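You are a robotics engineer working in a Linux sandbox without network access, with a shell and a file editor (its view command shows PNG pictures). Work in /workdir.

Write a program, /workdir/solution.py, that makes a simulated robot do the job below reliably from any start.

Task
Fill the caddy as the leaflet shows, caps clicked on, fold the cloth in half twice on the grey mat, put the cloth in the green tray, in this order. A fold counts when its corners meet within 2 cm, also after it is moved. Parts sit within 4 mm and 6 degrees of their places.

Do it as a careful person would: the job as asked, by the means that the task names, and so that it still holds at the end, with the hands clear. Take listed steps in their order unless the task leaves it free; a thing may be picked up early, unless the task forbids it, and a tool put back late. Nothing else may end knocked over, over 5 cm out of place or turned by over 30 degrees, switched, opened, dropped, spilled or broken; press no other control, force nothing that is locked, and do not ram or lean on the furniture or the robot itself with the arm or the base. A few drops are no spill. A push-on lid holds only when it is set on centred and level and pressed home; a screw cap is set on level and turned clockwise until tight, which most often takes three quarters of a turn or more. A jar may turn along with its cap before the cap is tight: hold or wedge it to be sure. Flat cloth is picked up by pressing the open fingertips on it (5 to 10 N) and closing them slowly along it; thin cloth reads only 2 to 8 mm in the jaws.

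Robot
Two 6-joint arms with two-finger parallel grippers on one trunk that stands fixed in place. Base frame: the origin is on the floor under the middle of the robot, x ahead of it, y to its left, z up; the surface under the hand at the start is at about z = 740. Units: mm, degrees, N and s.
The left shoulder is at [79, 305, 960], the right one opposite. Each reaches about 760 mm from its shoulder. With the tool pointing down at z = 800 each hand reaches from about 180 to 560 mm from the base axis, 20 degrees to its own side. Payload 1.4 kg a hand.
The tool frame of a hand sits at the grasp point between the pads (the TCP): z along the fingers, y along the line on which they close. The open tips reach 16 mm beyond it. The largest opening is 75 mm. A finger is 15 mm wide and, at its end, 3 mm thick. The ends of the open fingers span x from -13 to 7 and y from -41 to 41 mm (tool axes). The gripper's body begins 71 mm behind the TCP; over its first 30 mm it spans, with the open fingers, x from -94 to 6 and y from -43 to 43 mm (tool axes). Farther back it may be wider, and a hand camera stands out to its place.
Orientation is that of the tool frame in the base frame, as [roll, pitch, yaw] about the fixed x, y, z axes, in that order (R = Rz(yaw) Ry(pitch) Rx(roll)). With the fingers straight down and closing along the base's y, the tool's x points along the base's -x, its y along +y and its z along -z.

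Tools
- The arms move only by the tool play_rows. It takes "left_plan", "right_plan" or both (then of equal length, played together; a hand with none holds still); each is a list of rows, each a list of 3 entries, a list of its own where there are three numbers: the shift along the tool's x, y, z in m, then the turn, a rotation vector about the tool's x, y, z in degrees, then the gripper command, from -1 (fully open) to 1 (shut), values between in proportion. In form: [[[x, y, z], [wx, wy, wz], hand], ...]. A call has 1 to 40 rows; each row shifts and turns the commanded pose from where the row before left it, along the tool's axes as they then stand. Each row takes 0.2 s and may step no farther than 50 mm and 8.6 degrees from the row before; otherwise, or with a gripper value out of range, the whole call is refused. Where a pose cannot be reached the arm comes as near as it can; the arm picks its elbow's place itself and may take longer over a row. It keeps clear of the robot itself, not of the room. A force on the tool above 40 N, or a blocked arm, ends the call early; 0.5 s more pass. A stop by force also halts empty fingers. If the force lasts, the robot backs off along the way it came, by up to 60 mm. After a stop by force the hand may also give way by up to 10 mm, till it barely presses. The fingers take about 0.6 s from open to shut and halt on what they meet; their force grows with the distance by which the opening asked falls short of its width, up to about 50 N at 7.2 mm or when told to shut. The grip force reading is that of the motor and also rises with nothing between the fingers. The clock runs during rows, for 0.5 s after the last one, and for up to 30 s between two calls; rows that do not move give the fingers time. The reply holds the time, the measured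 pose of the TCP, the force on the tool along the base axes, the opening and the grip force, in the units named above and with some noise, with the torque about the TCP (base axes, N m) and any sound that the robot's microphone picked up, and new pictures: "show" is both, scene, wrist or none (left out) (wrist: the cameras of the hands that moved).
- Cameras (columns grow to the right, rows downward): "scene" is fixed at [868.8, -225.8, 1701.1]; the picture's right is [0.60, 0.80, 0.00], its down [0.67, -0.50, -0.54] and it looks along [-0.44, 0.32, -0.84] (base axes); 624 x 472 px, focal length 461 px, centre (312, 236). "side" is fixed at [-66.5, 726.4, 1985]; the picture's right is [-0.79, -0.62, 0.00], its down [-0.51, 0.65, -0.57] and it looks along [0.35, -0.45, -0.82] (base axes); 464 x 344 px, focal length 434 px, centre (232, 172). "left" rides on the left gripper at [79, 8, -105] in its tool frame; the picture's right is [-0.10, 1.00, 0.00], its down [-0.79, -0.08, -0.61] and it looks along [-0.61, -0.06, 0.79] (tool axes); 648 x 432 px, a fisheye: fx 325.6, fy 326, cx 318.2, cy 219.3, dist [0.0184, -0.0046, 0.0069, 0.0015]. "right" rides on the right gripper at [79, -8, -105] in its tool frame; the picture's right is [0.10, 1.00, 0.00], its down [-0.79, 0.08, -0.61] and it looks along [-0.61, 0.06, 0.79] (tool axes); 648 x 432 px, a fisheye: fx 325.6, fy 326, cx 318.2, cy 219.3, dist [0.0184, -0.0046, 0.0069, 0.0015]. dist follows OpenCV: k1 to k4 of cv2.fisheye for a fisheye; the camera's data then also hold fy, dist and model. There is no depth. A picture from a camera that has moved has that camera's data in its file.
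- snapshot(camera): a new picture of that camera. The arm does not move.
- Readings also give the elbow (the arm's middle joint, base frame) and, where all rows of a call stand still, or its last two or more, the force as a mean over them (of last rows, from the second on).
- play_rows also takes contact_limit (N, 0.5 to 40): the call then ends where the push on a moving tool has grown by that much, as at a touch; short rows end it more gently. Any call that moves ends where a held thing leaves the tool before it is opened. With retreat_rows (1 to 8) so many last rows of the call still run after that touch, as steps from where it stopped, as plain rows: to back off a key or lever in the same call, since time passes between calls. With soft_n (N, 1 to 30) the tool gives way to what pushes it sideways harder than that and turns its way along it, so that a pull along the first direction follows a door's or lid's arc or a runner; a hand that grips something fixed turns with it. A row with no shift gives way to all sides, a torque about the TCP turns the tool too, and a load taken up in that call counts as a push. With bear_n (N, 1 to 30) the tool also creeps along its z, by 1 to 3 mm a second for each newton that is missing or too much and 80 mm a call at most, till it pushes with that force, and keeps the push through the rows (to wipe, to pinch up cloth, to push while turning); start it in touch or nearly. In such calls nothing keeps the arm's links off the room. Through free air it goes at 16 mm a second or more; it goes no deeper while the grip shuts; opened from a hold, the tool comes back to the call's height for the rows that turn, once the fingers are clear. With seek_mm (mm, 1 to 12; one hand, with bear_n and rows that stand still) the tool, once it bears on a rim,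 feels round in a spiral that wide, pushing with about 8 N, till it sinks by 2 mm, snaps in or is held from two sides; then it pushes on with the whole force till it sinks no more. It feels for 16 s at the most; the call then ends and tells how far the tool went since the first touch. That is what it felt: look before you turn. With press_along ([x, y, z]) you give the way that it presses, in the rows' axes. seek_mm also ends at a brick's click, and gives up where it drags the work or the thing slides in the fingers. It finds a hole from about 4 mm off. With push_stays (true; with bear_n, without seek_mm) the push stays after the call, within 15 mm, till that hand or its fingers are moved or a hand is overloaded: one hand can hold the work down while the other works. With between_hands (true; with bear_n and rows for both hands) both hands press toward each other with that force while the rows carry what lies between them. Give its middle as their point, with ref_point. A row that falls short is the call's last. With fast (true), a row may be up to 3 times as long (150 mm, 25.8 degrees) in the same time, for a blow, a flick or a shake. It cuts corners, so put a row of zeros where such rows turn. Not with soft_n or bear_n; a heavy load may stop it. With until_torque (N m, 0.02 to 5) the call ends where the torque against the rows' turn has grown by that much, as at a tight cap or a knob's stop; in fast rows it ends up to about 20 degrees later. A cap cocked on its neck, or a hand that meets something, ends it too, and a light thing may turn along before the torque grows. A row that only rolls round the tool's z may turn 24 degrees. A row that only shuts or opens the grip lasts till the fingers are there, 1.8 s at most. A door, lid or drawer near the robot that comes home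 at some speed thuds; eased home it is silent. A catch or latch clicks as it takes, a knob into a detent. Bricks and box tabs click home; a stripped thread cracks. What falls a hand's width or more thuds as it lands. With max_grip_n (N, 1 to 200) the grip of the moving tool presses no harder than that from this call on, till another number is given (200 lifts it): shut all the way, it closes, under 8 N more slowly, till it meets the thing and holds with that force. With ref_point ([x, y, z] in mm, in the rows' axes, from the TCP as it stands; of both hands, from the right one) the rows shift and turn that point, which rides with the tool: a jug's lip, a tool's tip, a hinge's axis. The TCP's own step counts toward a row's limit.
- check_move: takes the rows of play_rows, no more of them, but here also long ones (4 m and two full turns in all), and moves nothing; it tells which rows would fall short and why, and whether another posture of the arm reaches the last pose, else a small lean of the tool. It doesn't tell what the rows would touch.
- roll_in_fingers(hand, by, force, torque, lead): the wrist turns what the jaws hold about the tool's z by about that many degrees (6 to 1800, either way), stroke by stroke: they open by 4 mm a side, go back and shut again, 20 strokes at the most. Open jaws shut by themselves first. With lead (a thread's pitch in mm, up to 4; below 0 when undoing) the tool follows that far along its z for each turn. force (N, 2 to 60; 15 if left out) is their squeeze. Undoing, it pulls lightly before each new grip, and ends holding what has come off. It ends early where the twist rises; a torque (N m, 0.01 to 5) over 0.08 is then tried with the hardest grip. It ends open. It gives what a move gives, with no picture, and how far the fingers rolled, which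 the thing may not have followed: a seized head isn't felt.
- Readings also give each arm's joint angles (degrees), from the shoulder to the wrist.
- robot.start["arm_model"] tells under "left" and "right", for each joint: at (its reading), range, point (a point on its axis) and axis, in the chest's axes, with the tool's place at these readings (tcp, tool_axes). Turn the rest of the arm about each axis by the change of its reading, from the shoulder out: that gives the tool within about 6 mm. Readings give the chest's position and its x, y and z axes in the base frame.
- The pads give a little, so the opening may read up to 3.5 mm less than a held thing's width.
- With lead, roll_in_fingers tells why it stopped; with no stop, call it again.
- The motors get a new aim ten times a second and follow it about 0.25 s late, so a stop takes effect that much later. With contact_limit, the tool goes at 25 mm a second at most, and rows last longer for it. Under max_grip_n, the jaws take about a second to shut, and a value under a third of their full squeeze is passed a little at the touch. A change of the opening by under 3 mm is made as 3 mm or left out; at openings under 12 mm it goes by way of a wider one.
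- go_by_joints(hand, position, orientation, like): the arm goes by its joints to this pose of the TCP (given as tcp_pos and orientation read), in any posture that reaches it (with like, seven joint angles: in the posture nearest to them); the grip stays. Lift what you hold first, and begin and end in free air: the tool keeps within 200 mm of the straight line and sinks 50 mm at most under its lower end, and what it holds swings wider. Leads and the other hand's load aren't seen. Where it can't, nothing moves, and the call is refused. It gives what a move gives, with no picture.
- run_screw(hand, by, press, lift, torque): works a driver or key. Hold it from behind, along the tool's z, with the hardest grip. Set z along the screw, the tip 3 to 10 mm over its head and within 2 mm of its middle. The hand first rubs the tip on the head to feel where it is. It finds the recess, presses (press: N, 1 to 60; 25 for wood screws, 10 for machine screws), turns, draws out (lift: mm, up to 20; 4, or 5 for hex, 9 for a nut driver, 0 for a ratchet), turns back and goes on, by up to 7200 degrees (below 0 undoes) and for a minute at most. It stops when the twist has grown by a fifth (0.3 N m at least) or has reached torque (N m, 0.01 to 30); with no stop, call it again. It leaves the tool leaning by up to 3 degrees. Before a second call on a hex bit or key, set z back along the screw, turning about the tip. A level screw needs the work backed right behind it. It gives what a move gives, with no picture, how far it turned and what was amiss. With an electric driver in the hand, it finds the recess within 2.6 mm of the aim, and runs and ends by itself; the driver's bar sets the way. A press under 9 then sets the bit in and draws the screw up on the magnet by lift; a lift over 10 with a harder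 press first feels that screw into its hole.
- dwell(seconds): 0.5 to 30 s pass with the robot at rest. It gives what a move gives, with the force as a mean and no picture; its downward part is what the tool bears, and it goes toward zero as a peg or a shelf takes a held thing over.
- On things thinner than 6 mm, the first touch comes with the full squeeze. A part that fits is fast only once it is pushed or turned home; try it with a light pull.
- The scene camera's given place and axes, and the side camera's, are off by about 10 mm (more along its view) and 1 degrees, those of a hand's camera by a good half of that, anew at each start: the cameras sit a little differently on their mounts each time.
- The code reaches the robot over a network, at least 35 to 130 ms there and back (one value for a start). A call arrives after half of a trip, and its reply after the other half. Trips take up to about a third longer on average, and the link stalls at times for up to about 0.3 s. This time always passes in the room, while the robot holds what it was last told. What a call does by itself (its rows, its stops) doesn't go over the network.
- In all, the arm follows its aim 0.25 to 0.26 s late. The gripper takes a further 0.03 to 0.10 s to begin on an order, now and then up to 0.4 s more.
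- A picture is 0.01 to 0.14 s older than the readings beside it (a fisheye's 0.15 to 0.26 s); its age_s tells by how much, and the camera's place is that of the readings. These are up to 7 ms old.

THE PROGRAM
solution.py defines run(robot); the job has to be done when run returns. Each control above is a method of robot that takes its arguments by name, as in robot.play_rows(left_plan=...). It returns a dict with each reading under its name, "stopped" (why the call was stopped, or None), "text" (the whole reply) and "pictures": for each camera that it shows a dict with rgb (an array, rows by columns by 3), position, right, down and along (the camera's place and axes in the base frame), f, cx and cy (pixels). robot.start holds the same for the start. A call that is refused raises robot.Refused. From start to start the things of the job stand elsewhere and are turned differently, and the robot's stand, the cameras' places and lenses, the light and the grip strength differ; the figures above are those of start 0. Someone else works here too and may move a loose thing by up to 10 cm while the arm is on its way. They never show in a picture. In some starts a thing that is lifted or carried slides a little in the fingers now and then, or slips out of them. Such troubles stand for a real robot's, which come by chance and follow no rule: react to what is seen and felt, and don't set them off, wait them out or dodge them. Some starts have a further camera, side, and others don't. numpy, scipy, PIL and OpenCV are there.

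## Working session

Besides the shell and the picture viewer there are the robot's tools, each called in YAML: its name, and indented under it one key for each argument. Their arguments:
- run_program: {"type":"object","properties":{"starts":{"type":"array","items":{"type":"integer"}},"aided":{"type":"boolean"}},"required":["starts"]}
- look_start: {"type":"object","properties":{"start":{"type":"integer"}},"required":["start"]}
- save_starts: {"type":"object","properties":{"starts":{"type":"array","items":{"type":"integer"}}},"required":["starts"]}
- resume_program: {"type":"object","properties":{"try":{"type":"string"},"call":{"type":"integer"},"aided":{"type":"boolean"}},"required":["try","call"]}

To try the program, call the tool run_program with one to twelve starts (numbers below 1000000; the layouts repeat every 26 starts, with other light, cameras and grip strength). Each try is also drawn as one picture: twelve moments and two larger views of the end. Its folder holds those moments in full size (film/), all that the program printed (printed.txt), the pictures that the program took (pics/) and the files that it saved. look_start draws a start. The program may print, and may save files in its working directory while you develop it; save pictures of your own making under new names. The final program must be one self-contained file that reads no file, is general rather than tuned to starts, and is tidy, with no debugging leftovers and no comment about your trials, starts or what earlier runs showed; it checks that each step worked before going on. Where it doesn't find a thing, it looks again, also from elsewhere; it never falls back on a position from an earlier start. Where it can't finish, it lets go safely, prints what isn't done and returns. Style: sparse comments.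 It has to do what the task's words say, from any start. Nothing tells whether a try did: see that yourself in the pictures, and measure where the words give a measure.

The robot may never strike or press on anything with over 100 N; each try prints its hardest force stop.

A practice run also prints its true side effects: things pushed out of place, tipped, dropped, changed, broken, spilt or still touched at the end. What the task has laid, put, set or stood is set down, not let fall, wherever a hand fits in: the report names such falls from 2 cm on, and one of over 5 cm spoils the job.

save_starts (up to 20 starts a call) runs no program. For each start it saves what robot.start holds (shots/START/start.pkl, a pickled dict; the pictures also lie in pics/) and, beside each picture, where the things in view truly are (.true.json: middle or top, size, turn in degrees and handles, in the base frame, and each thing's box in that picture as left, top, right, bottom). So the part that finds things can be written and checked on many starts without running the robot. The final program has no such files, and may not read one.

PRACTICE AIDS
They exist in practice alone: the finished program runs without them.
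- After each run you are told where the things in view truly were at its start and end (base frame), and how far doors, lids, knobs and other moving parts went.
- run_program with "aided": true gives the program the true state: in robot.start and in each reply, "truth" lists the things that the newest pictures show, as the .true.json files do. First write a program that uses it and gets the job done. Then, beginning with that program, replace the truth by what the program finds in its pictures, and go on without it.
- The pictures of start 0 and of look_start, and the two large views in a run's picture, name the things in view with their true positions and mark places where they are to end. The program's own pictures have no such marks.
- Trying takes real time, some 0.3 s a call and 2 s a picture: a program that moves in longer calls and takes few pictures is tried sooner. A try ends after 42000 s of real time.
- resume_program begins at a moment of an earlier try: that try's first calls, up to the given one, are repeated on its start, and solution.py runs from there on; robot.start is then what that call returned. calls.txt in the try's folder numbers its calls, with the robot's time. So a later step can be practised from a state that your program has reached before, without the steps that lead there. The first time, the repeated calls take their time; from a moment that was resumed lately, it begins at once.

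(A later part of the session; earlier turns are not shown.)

View /workdir/tmp/a.png

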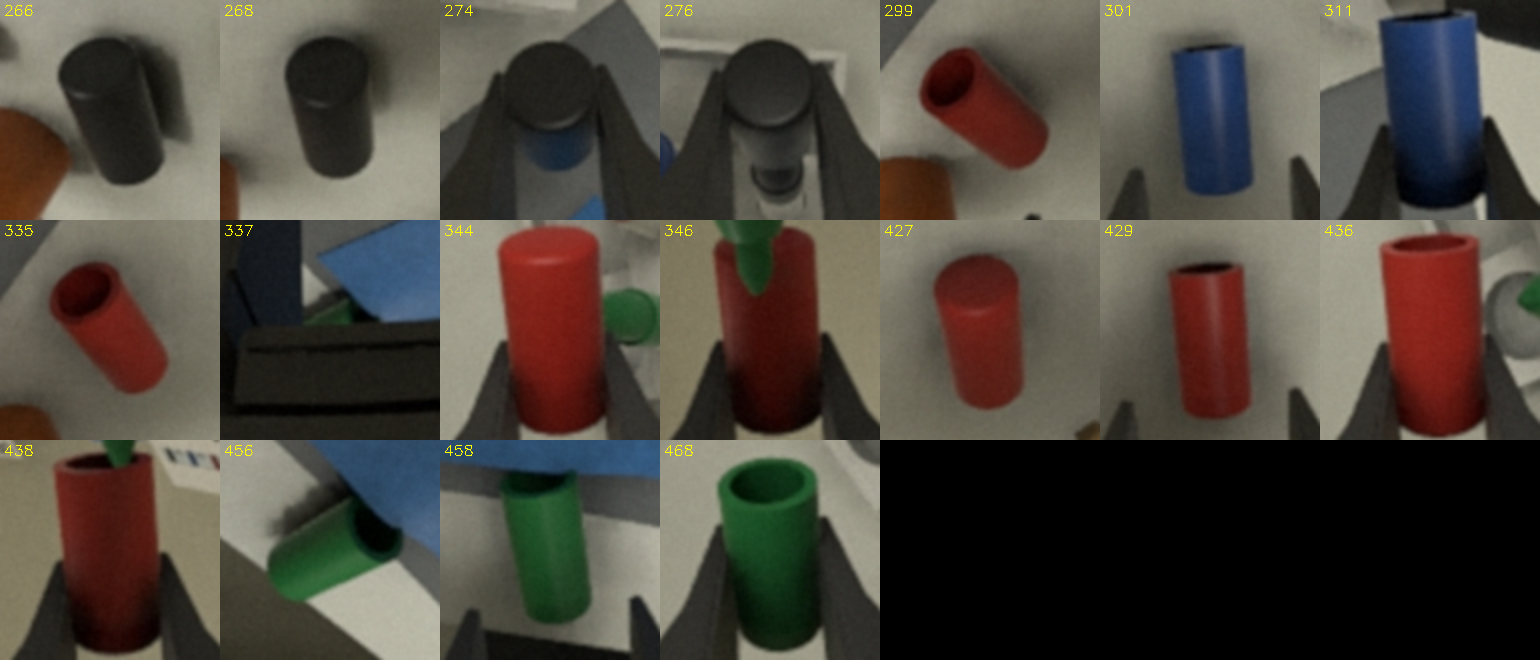

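```bash
cd /workdir && wc -l src/*.py dev/*.py
```

```text
   116 src/a_kin.py
   102 src/b_shapes.py
   129 src/c_arm.py
   178 src/d_view.py
   155 src/e_calib.py
   233 src/f_things.py
   140 src/g_motion.py
   103 src/h_survey.py
   189 src/i_plan.py
   263 src/j_hands.py
   138 src/k_caddy.py
    12 dev/cd1.py
    20 dev/cd2.py
    68 dev/cl.py
    25 dev/cl1.py
    16 dev/cl10.py
    10 dev/cl11.py
    26 dev/cl2.py
    36 dev/cl3.py
    30 dev/cl4.py
    23 dev/cl5.py
    16 dev/cl6.py
    39 dev/cl7.py
    20 dev/cl8.py
    15 dev/cl9.py
    72 dev/cm.py
    40 dev/ctl1.py
    25 dev/dbg.py
     9 dev/go.py
    23 dev/probe.py
    55 dev/rec.py
     5 dev/surv.py
    44 dev/survey1.py
  2375 total
```

```bash
cd /workdir && cat src/j_hands.py
```

```text
SIGHT = unit([-.3, 0, .95])
SQUEEZE = {MARKER: 30, CAP: 30, BOTTLE: 20, ERASER: 25, CADDY: 40}
TIPPED = 12.
ON_TABLE, IN_HAND, IN_CADDY = [6, 6, 1, .4, .4, 6], [3, .7, 3, 1, 6, 1], [1.5, 1.5, 1.5, 1.5, 1.5, 1]


class Hands(Planner):
    """Finds, takes and puts down rigid things."""

    def gaze(self, spot, distance=220., skip=(), along_=None, arms=None, near=None, unlike=()):
        """A picture of a spot: from above, or at a slant along a given direction; and not like earlier views."""
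        draw = lambda low, high: self.chance.uniform(low, high, 4000)
        for arm in arms or self.arms:
            R = aim(draw(-130, 130), draw(-40, 65), draw(-40, 40))
            rays, far = R @ SIGHT, draw(.85, 1.7)
            eyes = spot - (distance * far)[:, None] * rays
            q = arm.joints(Pose(eyes - R @ arm.mount.p, R))
            angle = 5 * (1 + rays[:, 2]) if along_ is None else 8 * np.abs(np.abs(rays @ along_) - .75)
            cost = (norm((q - arm.q) * EFFORT) / 70 if near is None else norm((q - near) * EFFORT) / 15) + 2 * far + angle
            cost += sum(8 * np.maximum(1 - norm(rays - unit(spot - view.pose.p)) / .7, 0) for view in unlike)
            good = np.nonzero((slack(q) > 5) & (rays[:, 2] < -.45) & (q[:, 1] > -30))[0]
            good = good[np.argsort(cost[good])][:250]
            if len(good):
                self.park(self.other(arm))
                good = good[gap(self.obstacles(arm) + self.other(arm).solids(), arm.balls(q[good], OPEN, arm.load())) > 22]
                sights = spot - rays[good, None] * np.arange(25., 300, 5)[:, None]
                cost[good] += 4 * (gap(self.scenery(skip), np.dstack([sights, np.zeros(sights.shape[:2])])) < 15)
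            if len(good):
                self.travel(arm, q[good[cost[good].argmin()]])
                if not arm.held:
                    arm.grip = -1.
                return self.look(arm)
        raise Stuck('no camera can be brought to look there')

    def blockers(self, thing, view):
        held = view.arm.held
        return self.scenery([thing]) + ([solid.at(view.tool * view.arm.hold) for solid in held.shape.solids] if held else [])

    def alike(self, thing):
        return [solid for other in self.markers + self.caps if other is not thing and other.colour == thing.colour for solid in other.solids()]

    def refit(self, thing, view, reaches=(14, 8, 4, 2), least=.5, hidden_counts=False):
        """Corrects the pose of a thing from a picture; tells whether it was seen there."""
        spread = IN_CADDY if thing.base else ON_TABLE
        pose, score = fit(thing.shape, thing.pose, [view], spread, reaches, self.blockers(thing, view), about=thing.middle())
        self.note('refit', thing, pose, score)  # dev
        if score > least:
            self.shift(thing, pose)
        return score > least or hidden_counts and score < 0

    def inspect(self, thing, unlike=()):
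        return self.gaze(thing.middle(), 200., [thing], thing.pose.R[:, 2] if thing.shape is CAP else None, unlike=unlike)

    def find(self, thing):
        """Looks at a thing where it was last seen; failing that, ever wider around."""
        views, last = [], thing.pose and thing.middle()
        for _ in range(3 * bool(thing.pose)):
            views.append(self.inspect(thing, views))
            if self.refit(thing, views[-1], least=.6):
                return views[-1]
            self.locate(thing, views)
        sweeps = [(self.left, self.on_mat(0, 330), 8, 200), (self.left, self.on_mat(0, 100), 8, 200), (self.right, self.on_mat(0, -250), 8, 200)]
        for sweep in [(view.arm, last, 5, 90) for view in views[:1]] + sweeps[::-1 if thing is self.tray else 1]:
            if self.locate(thing, self.tour(*sweep)) and self.refit(thing, view := self.inspect(thing)):
                return view
        raise Lost(f'the {thing.name} was not found')

    def face_cap(self, cap, view):
        """Turns a cap's pose so that it starts at the open end, which looks dark."""
        eye = cap.pose.inv().carry(view.pose.p[None])[0]
        end = CAP_LENGTH * (eye[2] > CAP_LENGTH / 2)
        level = lambda points: sample(view.colour, view.pixels(cap.pose.carry(np.array(points, float)))).max(1)
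        centre, ring = level(circle(0, 0, end, 2.5, 8)).mean(), np.median(level(circle(0, 0, end, 9.2)))
        side = level([[*(10 * unit(eye[:2])), z] for z in (12, 20, 28)]).mean()
        log('   cap end %.2f ring %.2f side %.2f' % (centre, ring, side)); self.crop(view, cap.middle(), 'end')  # dev
        if (centre < .35 * side) == (end > 0):
            cap.pose = cap.pose * Pose(CAP_LENGTH * UP, rot(1, 180))

    def relax(self, arm):
        self.play({arm: np.linspace(arm.order, arm.q, 4)[1:]})
        arm.lead[:] = 0

    def take(self, thing, stance):
        arm, planned = stance.arm, thing.pose
        self.park(self.other(arm))
        arm.grip = jaw(stance.opening)
        self.travel(arm, arm.joints(stance.tool.shifted(stance.way)))
        view = self.look(arm)
        self.crop(view, thing.middle(), 'pre')  # dev
        if not self.refit(thing, view) or norm((thing.pose * planned.inv() * stance.tool).p - stance.tool.p) > 8:
            raise Stuck(f'the {thing.name} has moved')
        tool, way = thing.pose * planned.inv() * stance.tool, unit(stance.way)
        tool = Pose(tool.p, rot(2, bearing((tool.R @ stance.tool.R.T)[:, 0])) @ stance.tool.R)
        self.glide(arm, tool.shifted(22 * way))
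        self.settle(arm, (tool * Pose(PAD)).p + 22 * way, PAD, 1.5)
        self.glide(arm, tool, 8)
        self.settle(arm, (tool * Pose(PAD)).p, PAD, 1., 2)
        if norm((arm.tool() * Pose(PAD)).p - (tool * Pose(PAD)).p) > 6:
            self.relax(arm)
            self.glide(arm, arm.tool().shifted(stance.way), 12)
            raise Stuck(f'the fingers met something beside the {thing.name}')
        self.grip([arm], 0, 1, max_grip_n=SQUEEZE[thing.shape])
        arm.held, arm.hold, thing.base = thing, stance.hold, None
        log('   gripped', arm.opening, 'of', stance.width, 'miss', (tool.inv() * arm.tool()).p)  # dev
        if not -5 < arm.opening - stance.width < 5:
            self.let_go(arm, stance.way, stance.opening)
            raise Stuck(f'the {thing.name} was missed')
        self.glide(arm, arm.tool().shifted(35 * UP), 10)

    def check_hold(self, arm, view):
        """Measures how the thing lies in the fingers, where it may have slid or turned."""
        thing = arm.held
        if arm.opening < 9:
            raise Slipped(thing.name)

        def measure(start):
            hold, score = fit(thing.shape, start, [view], IN_HAND, (12, 6, 3, 2), held=True, about=PAD, alike=self.alike(thing))
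            return hold, score, score - norm((hold * arm.hold.inv() * Pose(PAD)).p - PAD) / 80 - norm(turn_of(hold.R @ arm.hold.R.T)) / 100

        hold, score, _ = measure(arm.hold)
        if 0 <= score < .65:
            tries = [Pose(PAD, rot(1, swing)) * arm.hold.shifted(-PAD + slide * arm.hold.R[:, 0 if thing.shape is ERASER else 2])
                     for swing in (0, -12, 12, -25, 25) for slide in (0, -7, 7, -14, 14)]
            hold, score, _ = max(map(measure, tries), key=lambda found: found[2])
        log('   hold %.2f' % score, (hold * arm.hold.inv() * Pose(PAD)).p - PAD, turn_of(hold.R @ arm.hold.R.T), arm.opening)  # dev
        if score > .4:
            arm.hold = hold

    def let_go(self, arm, way, opening):
        thing = arm.held
        self.grip([arm], opening, 3)
        thing.pose, arm.held = arm.tool() * arm.hold, None
        self.glide(arm, arm.tool().shifted(way), 12)

    def align(self, arm, base, target, within):
        """Brings the held thing to a pose that is given relative to a base, watching both; fails if the base has gone."""
        for _ in range(5):
            view = self.look(arm)
            self.crop(view, (base.pose * target).p, 'put')  # dev
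            self.check_hold(arm, view)
            if view.sees((base.pose * target).carry(np.array([[0, 0, -12.]])))[0] and not self.refit(base, view, (8, 4, 2), .35, True):
                return False
            now, goal = arm.tool() * arm.hold, base.pose * target
            miss, skew = goal.p - now.p, norm(turn_of(now.R.T @ goal.R))
            log('   miss', miss, 'skew %.1f' % skew)  # dev
            if skew > 7:
                return False
            if norm(miss[:2]) < 2 * within and abs(miss[2]) < 4 and skew < 2:
                self.settle(arm, goal.p, arm.hold.p, within)
                break
            if skew > 1.5 or norm(miss) > 15:
                self.glide(arm, goal.shifted(2 * UP) * arm.hold.inv(), 10)
            self.settle(arm, goal.p, arm.hold.p, within)
        return True

    def slant(self, arm, entry):
        """The side to which a marker can best be tipped over its hole, so that one edge of its tail dips in."""
        sides = rot(2, np.arange(0, 360, 30))[..., 0]
        tools = Pose(entry.p, turn(TIPPED * np.cross(UP, sides)) @ entry.R) * arm.hold.inv()
        q = np.array([arm.joints(tools.shifted(shift)) for shift in (12 * UP - 4 * sides, 3 * sides - 10 * UP)])
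        room = gap(self.surroundings(arm, []), arm.balls(np.nan_to_num(q), arm.opening), 12.).min(0)
        return sides[np.argmax(np.minimum(room, 2 * slack(q).min(0)) - 12 * tools.R[:, 2, 2] + self.chance.uniform(0, 1, len(sides)))]

    def leaving(self, arm, seat):
        options = self.leaves(arm, arm.held, seat, Holds(stack([arm.hold]), [arm.opening + 1], [0]))
        log('   put cost %.0f' % options.cost.min(), self.desc(options.stance(0, options.cost.argmin())))  # dev
        return options.stance(0, options.cost.argmin()) if np.isfinite(options.cost.min()) else None

    def lower(self, arm, goal, beyond=1.):
        now = (arm.tool() * arm.hold).p
        self.glide(arm, Pose([*now[:2], goal.p[2] - beyond], goal.R) * arm.hold.inv(), 5, False)
        log('   lowered', (arm.tool() * arm.hold).p - goal.p)  # dev

    def set_down(self, arm, seat):
        """Puts the held thing on the table."""
        thing = arm.held
        self.check_hold(arm, self.look(arm))
        stance = self.leaving(arm, seat)
        if not stance:
            raise Stuck(f'the {thing.name} cannot be put down as it is held')
        goal = stance.tool * arm.hold
        self.travel(arm, arm.joints(stance.tool.shifted(28 * UP)))
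        self.settle(arm, goal.p + 24 * UP, arm.hold.p, 2, 2)
        self.lower(arm, goal, 2)
        self.relax(arm)
        self.let_go(arm, stance.way, stance.opening + 1)
        thing.pose = goal

    def enter(self, arm, seat, side):
        """Feels the held thing into the mouth of its seat; tells whether it went in."""
        shifts = [-8 * UP, 7 * side - 3 * UP, -5 * UP] if side.any() else [-14 * UP]
        across = np.cross(UP, side) if side.any() else arm.tool().R[:, 1]
        for k, shift in enumerate(shifts + [5 * across - UP, -10 * across - UP, 5 * across - 2 * UP]):
            self.push(arm, shift, arm.hold.p)
            height = (arm.tool() * arm.hold).p[2] - seat.poses().p[0, 2]
            log('   dip', (arm.tool() * arm.hold).p - seat.poses().p[0])  # dev
            if k >= len(shifts) - 1 and height < seat.depth - 4:
                return True
        return False

    def insert(self, arm, seat):
        """Brings the held thing into a seat in the caddy and lets go of it there."""
        thing, base, sure, stance = arm.held, seat.base, False, None
        for _ in range(6):
            stance = self.leaving(arm, seat) or sure and stance
            if not stance:
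                raise Stuck(f'the {thing.name} cannot be put in as it is held')
            goal = stance.tool * stance.hold
            mouth = seat.poses().p[0, 2] + seat.depth
            side = self.slant(arm, goal.shifted(seat.depth * UP)) if thing.shape is MARKER else 0 * UP
            place = base.pose.inv() * goal
            entry = base.pose.inv() * Pose(goal.p + (seat.depth + 6) * UP - 3.5 * side, turn(TIPPED * np.cross(UP, side)) @ goal.R)
            hover = lambda: arm.joints((base.pose * entry).shifted(4 * UP) * arm.hold.inv())
            if not sure:
                view = self.gaze([*goal.p[:2], mouth], 170., [base], arms=[arm], near=hover())
                self.crop(view, base.middle(), 'base')  # dev
                self.check_hold(arm, view)
                if not self.refit(base, view):
                    self.find(self.caddy)
                    continue
            if slack(hover()) < 0:
                continue
            self.travel(arm, hover())
            sure = self.align(arm, base, entry, .8)
            if sure and self.enter(arm, seat, side):
                break
            self.relax(arm)
            self.nudge(arm, 14 * UP, arm.hold.p, 2)
        else:
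            raise Stuck(f'the {thing.name} does not go in')
        goal = base.pose * place
        if side.any():
            self.glide(arm, Pose((arm.tool() * arm.hold).p - 1.5 * side - 4 * UP, goal.R) * arm.hold.inv(), 5, False)
        self.lower(arm, goal)
        self.crop(self.look(arm), goal.p, 'seated')  # dev
        if thing.shape is CAP:
            snaps = self.snaps
            with suppress(Halted):
                self.press(arm)
            thing.fast = self.snaps > snaps
        self.relax(arm)
        self.let_go(arm, stance.way, stance.opening + 1)
        thing.pose, thing.base = base.pose * seat.places[0], base

    def put(self, arm, seat):
        (self.insert if seat.base else self.set_down)(arm, seat)

    def press(self, arm):
        """Presses the held cap home, ever harder, till it snaps."""
        self.grip([arm], 0, 1, max_grip_n=200)
        snaps = self.snaps
        for force in range(5, 34, 3):
            self.play({arm: np.linspace(arm.order, self.bearing_on(arm, -force * UP, arm.hold.p), 4)[1:]})
            log('   press', force, (arm.tool() * arm.hold).p, arm.force, self.snaps - snaps)  # dev
            if self.snaps > snaps:
                return

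    def push(self, arm, shift, point, rows=3):
        """Adds a shift to what the strong joints are told, whatever holds the tool back."""
        change = np.r_[np.linalg.solve(arm.levers(point)[:, :3], shift), 0, 0, 0]
        lead = np.where(np.abs(change) > .025, np.sign(change), arm.lead)
        start, arm.lead = arm.order + STICTION * (lead - arm.lead), lead
        self.play({arm: start + np.outer(np.arange(1, rows + 1) / rows, change)})
```

```bash
cd /workdir && cat src/k_caddy.py
```

```text
class Filler(Hands):
    """Fills the caddy: markers, then caps, then eraser and bottle."""

    def sequence(self):
        far = lambda thing: -norm((self.caddy.pose * Pose(HOLES[thing.colour])).p - SHOULDER['left'])
        return sorted(self.markers, key=far) + sorted(self.caps, key=far) + [self.eraser, self.bottle]

    @contextmanager
    def foreseen(self, things):
        """The table as it will be when these things are in their seats; their present places count as taken."""
        poses, fixtures = [thing.pose for thing in things], self.fixtures
        self.fixtures = fixtures + [solid for thing in things for solid in thing.solids()]
        for thing in things:
            thing.pose = self.seat(thing).poses()[0]
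        try:
            yield
        finally:
            self.fixtures = fixtures
            for thing, pose in zip(things, poses):
                thing.pose = pose

    def taking(self, thing):
        return min([(options.cost[:, 0] + options.holds.cost).min() for options in self.takes(thing)] + [HOPELESS])

    def seating(self, thing):
        with self.foreseen(self.markers + self.caps):
            holds = HOLDS[thing.shape]
            return min((self.leaves(self.left, thing, self.seat(thing), holds).cost.min(1) + holds.cost).min(), HOPELESS)

    def better_stand(self):
        """A slightly different place for the empty caddy, where it bars a thing or a seat; otherwise None."""
        tests = [(self.taking, thing) for thing in self.sequence() if thing.pose] + [(self.seating, self.eraser)]
        tests = [(test, thing) for test, thing in tests if test(thing) > 38]
        if not tests:
            return None
        solids, stand = self.fixtures[1:] + self.scenery([self.caddy]), self.caddy.pose
        shifts = [0 * UP] + [30 * heading(way) for way in range(0, 360, 60)]
        tried = [(stand.shifted(shift) * flat(0, 0, 0, yaw), norm(shift) / 8 + abs(yaw) / 5) for shift in shifts for yaw in (0, -20, 20)]
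        costs = []
        for self.caddy.pose, effort in tried:
            balls = carry_balls(self.caddy.pose, CADDY.balls)
            free = gap(solids, balls) > 6 and (carry_balls(self.mat.inv(), balls)[:, 1] - balls[:, 3]).min() > MAT_HALF - 15
            costs.append(effort - 10 * (effort == 0) + sum(test(thing) for test, thing in tests) if free or effort == 0 else np.inf)
        self.caddy.pose = stand
        log('stand', [thing.name for _, thing in tests], np.array(costs))  # dev
        return Seat(None, [tried[np.argmin(costs)][0]], 0) if np.argmin(costs) else None

    def clearing_ahead(self, thing):
        """A place for a thing that the markers, once they stand, would bar; otherwise None."""
        now, sequence = self.taking(thing), self.sequence()
        with self.foreseen(sequence[:sequence.index(thing)]):
            return self.clearings(thing, self.seat(thing)) if self.taking(thing) > max(now + 4, 18) else None

    def spot(self, thing):
        view = self.find(thing)
        if thing.shape is CAP:
            self.face_cap(thing, view)

    def rescue(self):
        """After a step that failed: lifts the hands clear, and puts down what they still hold."""
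        for arm in self.arms:
            for attempt in range(3):
                with suppress(Stuck):
                    thing = arm.held
                    if thing:
                        self.grip([arm], 0, 2)
                    if thing and arm.opening < 9:
                        thing.pose, arm.held = arm.tool() * arm.hold, None
                        thing.pose.p[2] = TABLE + 10
                    if arm.tool().p[2] < TABLE + 190:
                        self.glide(arm, arm.tool().shifted(40 * UP), 10)
                    if arm.held:
                        self.put(arm, self.clearings(thing, self.seat(thing) if thing.shape in RESTS else None))
                    break

    def bring(self, thing, where):
        """Moves a thing that is in the way to the place that a function names, if it names one."""
        for attempt in range(3):
            try:
                if not (thing.pose and where()):
                    return
                log('BRING', thing.name, self.robot.n)  # dev
                self.spot(thing)
                seat = where()
                stance = seat and self.choose(thing, self.takes(thing), seat)[1]
                if stance:
                    self.take(thing, stance)
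                    self.put(stance.arm, seat)
                    self.find(thing)
                return
            except Stuck as trouble:
                log('   STUCK', trouble, self.robot.n)  # dev
                self.rescue()

    def seated(self, thing):
        """Tells whether a thing is seen in its seat."""
        views = []
        for _ in range(3):
            views.append(self.gaze(thing.middle(), 190., [thing], UP, unlike=views))
            self.crop(views[-1], thing.middle(), 'check')  # dev
            self.refit(self.caddy, views[-1], least=.6)
            seat = self.seat(thing).poses()[0]
            seat = seat * flat(0, 0, 0, 180 * (thing.pose.R[:, 0] @ seat.R[:, 0] < 0))
            pose, score = fit(thing.shape, seat, views[-1:], [3, 3, 3, 3, 3, 3], (10, 6, 3, 2), self.blockers(thing, views[-1]), about=thing.middle())
            miss, tilt = (pose * Pose(thing.shape.middle)).p - (seat * Pose(thing.shape.middle)).p, np.degrees(norm(pose.R[:2, 2]))
            self.note('seated? %s tilt %.1f' % (miss, tilt), thing, pose, score)  # dev
            if score > .45 and norm(miss) < 4.5 and tilt < 4.5:
                return True
        return False

    def place(self, thing):
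        for attempt in range(9):
            log(thing.name, attempt, self.robot.n)  # dev
            try:
                if thing.base and self.seated(thing):
                    return
                self.spot(thing)
                goal = self.seat(thing)
                stance, seat = self.plan(thing, goal)
                log('   take', self.desc(stance), 'cost %.0f' % self.plan_cost, seat is goal)  # dev
                self.take(thing, stance)
                self.put(stance.arm, seat)
            except Stuck as trouble:
                log('   STUCK', trouble, self.robot.n)  # dev
                thing.failures += 1 + 2 * isinstance(trouble, Lost)
                self.rescue()
                if thing.failures > 5:
                    break
        raise Stuck(f'the {thing.name} is not in its place')

    def fill(self):
        self.find(self.caddy)
        self.bring(self.caddy, self.better_stand)
        for thing in self.caps + [self.eraser, self.bottle]:
            self.bring(thing, lambda: self.clearing_ahead(thing))
        for thing in self.sequence():
            self.place(thing)
            self.mark(thing.name)  # dev
```

```bash
cd /workdir && cat src/a_kin.py src/b_shapes.py src/c_arm.py
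```

```text
from contextlib import contextmanager, suppress
from functools import cached_property
from itertools import combinations

import cv2
import numpy as np
from scipy import ndimage, sparse
from scipy.spatial.transform import Rotation

UP = np.array([0., 0., 1.])
SHOULDER = {'left': np.array([60., 300., 960.]), 'right': np.array([60., -300., 960.])}
FLANGE_TO_TOOL = np.array([[0., 0., 1.], [0., 1., 0.], [-1., 0., 0.]])
TCP_IN_FLANGE = np.array([166.3, 0., -44.])
Q_LOW = np.array([-148., -88., 2., -88., -88., -118.])
Q_HIGH = np.array([148., 118., 175., 88., 88., 118.])


def unit(v):
    v = np.asarray(v, float)
    return v / np.maximum(np.linalg.norm(v, axis=-1, keepdims=True), 1e-12)


def norm(v):
    return np.linalg.norm(v, axis=-1)


def wrap(a, period=360.):
    return (a + period / 2) % period - period / 2


def heading(deg):
    return np.array([np.cos(np.radians(deg)), np.sin(np.radians(deg)), 0.])


def bearing(v):
    return float(np.degrees(np.arctan2(v[1], v[0])))


def rot(axis, deg):
    a = np.radians(deg)
    i, j = (axis + 1) % 3, (axis + 2) % 3
    R = np.zeros(np.shape(a) + (3, 3))
    R[..., axis, axis] = 1
    R[..., i, i] = R[..., j, j] = np.cos(a)
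    R[..., j, i] = np.sin(a)
    R[..., i, j] = -np.sin(a)
    return R


def turn(v):
    return Rotation.from_rotvec(v, degrees=True).as_matrix()


def turn_of(R):
    return Rotation.from_matrix(R).as_rotvec(degrees=True)


def aim(azimuth, pitch=0., lean=0.):
    """Tool axes: fingers down, swung forward by pitch and sideways by lean, facing azimuth."""
    return rot(2, azimuth) @ rot(0, lean) @ rot(1, -pitch) @ np.diag([-1., 1., -1.])


def chain(side, q):
    """Origins and axes of the six links, and the tool's pose."""
    q = np.asarray(q, float)
    R1 = rot(2, q[..., 0])
    R2 = R1 @ rot(1, q[..., 1])
    R3 = R2 @ rot(1, q[..., 2] - 90)
    R4 = R3 @ rot(1, q[..., 3])
    R5 = R4 @ rot(2, q[..., 4])
    R6 = R5 @ rot(0, q[..., 5])
    p2 = SHOULDER[side] + 20 * R1[..., 0]
    p3 = p2 + 264 * R2[..., 2]
    p4 = p3 + R3 @ np.array([245., 0., 60.])
    p5 = p4 + 74 * R4[..., 0]
    origins = [SHOULDER[side] + 0 * p2, p2, p3, p4, p5, p5]
    return origins, [R1, R2, R3, R4, R5, R6], p5 + R6 @ TCP_IN_FLANGE, R6 @ FLANGE_TO_TOOL


def forward(side, q):
    return chain(side, q)[2:]


def inverse(side, p, R):
    """Joint angles for a tool pose; NaN where the arm is too short."""
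    R6 = R @ FLANGE_TO_TOOL.T
    w = p - R6 @ TCP_IN_FLANGE - SHOULDER[side]
    q1 = np.degrees(np.arctan2(w[..., 1], w[..., 0]))
    M = rot(2, -q1) @ R6
    q5 = np.degrees(np.arcsin(np.clip(M[..., 1, 0], -1, 1)))
    s = np.arctan2(-M[..., 2, 0], M[..., 0, 0])
    q6 = np.degrees(np.arctan2(-M[..., 1, 2], M[..., 1, 1]))
    r = np.hypot(w[..., 0], w[..., 1]) - 20 - 74 * np.cos(s)
    z = w[..., 2] + 74 * np.sin(s)
    d, fore = np.hypot(r, z), np.hypot(245, 60)
    with np.errstate(invalid='ignore'):
        q2 = np.degrees(np.arctan2(r, z) - np.arccos((264 ** 2 + d * d - fore ** 2) / (2 * 264 * d)))
        q3 = 180 - np.degrees(np.arccos((264 ** 2 + fore ** 2 - d * d) / (2 * 264 * fore)) - np.arctan2(60, 245))
    return np.stack([q1, q2, q3, wrap(np.degrees(s) + 90 - q2 - q3), q5, q6], -1)


def slack(q):
    """Degrees left to the nearest joint limit (the stretched elbow counts as one)."""
    room = np.minimum(q - Q_LOW - [0, 0, 20, 0, 0, 0], Q_HIGH - q).min(-1)
    return np.where(np.isnan(room), -99., room)


def joints_of(reply, side):
    a = reply[side + '_joint angles']
    s = -1 if side == 'left' else 1
    return np.array([s * a[0], a[1], a[3], a[4], -s * (a[5] - 90), s * a[6]])


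def pose_of(reply, side):
    R = Rotation.from_euler('xyz', reply[side + '_orientation'], degrees=True).as_matrix()
    return np.array(reply[side + '_tcp_pos'], float), R
TABLE = 740.
MAT, MAT_HALF = 742., 190.
MOUNT = {'left': (np.array([79.08, 8.75, -105.33]), rot(2, 95.58) @ rot(0, -37.76)),
         'right': (np.array([79.07, -6.61, -105.26]), rot(2, 84.4) @ rot(0, -37.74))}
FINGER = np.array([[7, 16], [-5.5, 16], [-62, -38], [-88, -49], [-88, -70], [7, -70.]])


class Pose:
    """A rigid placement, or an array of them."""

    def __init__(self, p=(0., 0., 0.), R=np.eye(3)):
        self.p, self.R = np.array(p, float), np.array(R, float)

    def __mul__(self, other):
        return Pose(self.p + (self.R @ other.p[..., None])[..., 0], self.R @ other.R)

    def __getitem__(self, index):
        shape = np.broadcast_shapes(self.p.shape[:-1], self.R.shape[:-2])
        return Pose(np.broadcast_to(self.p, shape + (3,))[index], np.broadcast_to(self.R, shape + (3, 3))[index])

    def inv(self):
        back = np.swapaxes(self.R, -1, -2)
        return Pose(-(back @ self.p[..., None])[..., 0], back)

    def carry(self, points):
        return points @ np.swapaxes(self.R, -1, -2) + self.p[..., None, :]

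    def shifted(self, v):
        return Pose(self.p + v, self.R)

    def toward(self, other, t):
        t = np.asarray(t, float)[..., None]
        return Pose(self.p + t * (other.p - self.p), self.R @ turn(t * turn_of(self.R.T @ other.R)))


def flat(x, y, z, yaw=0.):
    return Pose([x, y, z], rot(2, yaw))


class Solid:
    """A box, or a cylinder about z, given by its half sizes."""

    def __init__(self, pose, half, round_=False):
        self.pose, self.half, self.round = pose, np.array(half, float), round_

    def at(self, pose):
        return Solid(pose * self.pose, self.half, self.round)

    def distance(self, points):
        d = np.abs((points - self.pose.p) @ self.pose.R)
        if self.round:
            a, b = np.hypot(d[..., 0], d[..., 1]) - self.half[0], d[..., 2] - self.half[2]
            return np.hypot(np.maximum(a, 0), np.maximum(b, 0)) + np.minimum(np.maximum(a, b), 0)
        d -= self.half
        return norm(np.maximum(d, 0)) + np.minimum(d.max(-1), 0)


def box(x0, x1, y0, y1, z0, z1):
    low, high = np.array([x0, y0, z0], float), np.array([x1, y1, z1], float)
    return Solid(Pose((low + high) / 2), (high - low) / 2)


def rod(z0, z1, radius):
    return Solid(Pose([0, 0, (z0 + z1) / 2]), [radius, radius, (z1 - z0) / 2], True)


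def gap(solids, balls, cap=30.):
    """Least distance, up to cap, from balls (..., n, 4: centre and radius) to solids."""
    points = balls.reshape(-1, 4)
    least, (x, y, z, radius) = np.full(len(points), cap), np.ascontiguousarray(points.T)
    for solid in solids:
        reach, near = np.abs(solid.pose.R) @ solid.half + cap, np.arange(len(points))
        for axis, values in ((2, z), (0, x), (1, y)):
            near = near[np.abs(values[near] - solid.pose.p[axis]) < reach[axis] + radius[near]]
        least[near] = np.minimum(least[near], solid.distance(points[near, :3]) - radius[near])
    return least.reshape(balls.shape[:-1]).min(-1)


def along(corners, step, closed=True):
    """Points at most step apart along a polygon."""
    corners = np.asarray(corners, float)
    ends = np.roll(corners, -1, 0) if closed else corners[1:]
    return np.concatenate([np.linspace(a, b, int(norm(b - a) / step) + 1, endpoint=False) for a, b in zip(corners, ends)])


def finger_points(opening, sign, step):
    rim = along(FINGER, step)
    plate = np.r_[rim, [[0, 0], [-8, -12], [-8, -30], [-25, -30], [-8, -50], [-35, -50], [-60, -55]]]
    thick = np.interp(plate[:, 1], [-57, -5, 16], [27, 6, 2.8])
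    return np.concatenate([np.c_[plate[:, 0], sign * (opening / 2 + t), plate[:, 1]] for t in (0 * thick, thick)])


def hand_balls(side, opening):
    fingers = np.concatenate([finger_points(opening, sign, 9) for sign in (-1, 1)])
    body = [[x, y, -86, 17] for x in (-80, -56, -32, -8) for y in (-30, 0, 30)]
    camera = [[*(MOUNT[side][0] - [x, 0, 0]), r] for x, r in ((0, 18), (25, 10), (45, 10), (65, 10))]
    return np.r_[np.c_[fingers, np.zeros(len(fingers))], body, camera, [[-44, 0, -125, 44]]]


def carry_balls(pose, balls):
    centres = pose.carry(balls[:, :3])
    return np.concatenate([centres, np.broadcast_to(balls[:, 3:], centres.shape[:-1] + (1,))], -1)
FLEX = np.array([0., .035, .065, .13, .35, 0.])
BACKLASH = .11
STICTION = np.array([.24, .25, .2, .15, .15, .15])
STIFFNESS = np.radians([80e3, 80e3, 80e3, 10e3, 10e3, 10e3])
LINK_MASS = [0., 1.47, .98, .47, .4, .8]
OPEN = 75.


class Stuck(Exception):
    """A step that did not work."""


class Lost(Stuck):
    """A thing that is nowhere to be seen."""


class Halted(Stuck):
    """A move that ended early."""


class Slipped(Halted):
    """A thing that has left the fingers."""


def joint_axes(frames):
    return [frame[..., k] for frame, k in zip(frames, (2, 1, 1, 1, 2, 0))]


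def droop(side, q):
    """Degrees by which the links hang off their motors under their own weight."""
    origins, frames, _, _ = chain(side, q)
    centres = [origins[0], (origins[1] + origins[2]) / 2, (origins[2] + origins[3]) / 2 + 20 * frames[2][..., 2],
               (origins[3] + origins[4]) / 2, origins[4] + 20 * frames[4][..., 0], origins[4] + frames[5] @ [80., 0., -10.]]
    torque = np.stack([sum(np.sum(np.cross(centres[k] - origins[j], -.00981 * LINK_MASS[k] * UP) * axis, -1)
                           for k in range(j, 6)) for j, axis in enumerate(joint_axes(frames))], -1)
    return FLEX * torque + BACKLASH * np.tanh(torque / .05)


class Arm:
    """One arm. Its joint angles are those of the motors; its poses are true ones, as far as it is calibrated."""

    def __init__(self, side, reply):
        self.side = side
        self.offsets = np.zeros(6)
        self.mount = Pose(*MOUNT[side])
        self.base = Pose()
        self.lens = Lens(reply['pictures'][side])
        self.lead = np.zeros(6)
        self.grip = -1.
        self.held = self.hold = None
        self.read(reply)
        self.order = self.q.copy()

    def read(self, reply):
        self.q = inverse(self.side, *pose_of(reply, self.side))
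        if not np.all(np.abs(self.q - joints_of(reply, self.side)) < 3):
            self.q = joints_of(reply, self.side)
        self.q[0] -= BACKLASH * self.lead[0]
        self.opening = reply[self.side + '_grip_width']
        self.force = np.array(reply.get(self.side + '_mean force', reply[self.side + '_ft_force']), float)

    def tool(self, q=None):
        q = self.q if q is None else q
        return self.base * Pose(*forward(self.side, q + self.offsets + droop(self.side, q)))

    def joints(self, tool):
        local = (self.base.inv() * tool)[...]
        q = inverse(self.side, local.p, local.R) - self.offsets
        return q - droop(self.side, q - droop(self.side, q))

    def balls(self, q, opening, load=None):
        """Balls that cover the arm from the elbow on, and what it holds."""
        origins, frames, _, _ = chain(self.side, q + self.offsets)
        fore = [origins[2] + frames[2] @ [x, 0., z] for x, z in ((0, 0), (60, 55), (120, 60), (180, 60), (245, 60))]
        centres = self.base.carry(np.stack(fore + [origins[4], origins[4] + 35 * frames[4][..., 2]], -2))
        radii = np.broadcast_to(np.array([48., 38, 36, 36, 44, 44, 40])[:, None], centres.shape[:-1] + (1,))
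        hand = hand_balls(self.side, opening)
        hand = hand if load is None else np.r_[hand, load]
        return np.concatenate([carry_balls(self.tool(q), hand), np.concatenate([centres, radii], -1)], -2)

    def load(self):
        return carry_balls(self.hold, self.held.shape.balls) if self.held else None

    def solids(self):
        """The arm as an obstacle for the other one."""
        balls = self.balls(self.q, self.opening)
        fingers = self.tool().carry(np.array([[-30., 0, -45], [0, 0, -15], self.mount.p]))
        balls = np.r_[balls[-8:], np.c_[fingers, [70, 50, 25]], [[*(balls[-7, :3] + SHOULDER[self.side]) / 2, 70]]]
        return [rod(-r, r, r).at(Pose(centre)) for *centre, r in balls]

    def levers(self, point, q=None):
        """Millimetres that a point of the tool moves for a degree of each joint."""
        q = self.q if q is None else q
        return ((self.tool(q + .01 * np.eye(6)) * Pose(point)).p - (self.tool(q) * Pose(point)).p).T / .01

    def line(self, goal, step=25., start=None):
        start = start or self.tool()
        n = int(max(norm(goal.p - start.p) / step, norm(turn_of(start.R.T @ goal.R)) / 5)) + 1
        return self.joints(start.toward(goal, np.arange(1, n + 1) / n))

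    def sweep(self, vias, step=30.):
        """A path through joint space, in steps that rows can take."""
        path, start = [], self.q
        for via in vias:
            poses = self.tool(np.linspace(start, via, 25))
            shift = norm(np.diff(poses.p, axis=0)).max()
            swing = norm(turn_of(np.swapaxes(poses.R[:-1], 1, 2) @ poses.R[1:])).max()
            ticks = np.linspace(0, 1, int(24 * max(shift / step, swing / 6)) + 2)
            path += list(start + np.outer(np.r_[ticks[1] / 2, ticks[1:-1], 1 - ticks[1] / 3, 1], via - start))
            start = via

    def orders(self, path):
        """Motor orders for a path: each joint is led by as much as friction keeps it back."""
        orders, last = [], self.q
        for q in path:
            moved = np.abs(q - last) > .02
            self.lead = np.where(moved, np.sign(q - last), self.lead)
            last = np.where(moved, q, last)
            orders.append(last + STICTION * self.lead)
        return np.array(orders)

    def steps(self, orders):
        poses = Pose(*forward(self.side, np.r_[[self.order], orders]))
        steps = poses[:-1].inv() * poses[1:]
        return steps.p, turn_of(steps.R)

    def rows(self, orders, grips):
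        return [[(p / 1000).tolist(), w.tolist(), float(g)] for p, w, g in zip(*self.steps(orders), grips)]
```

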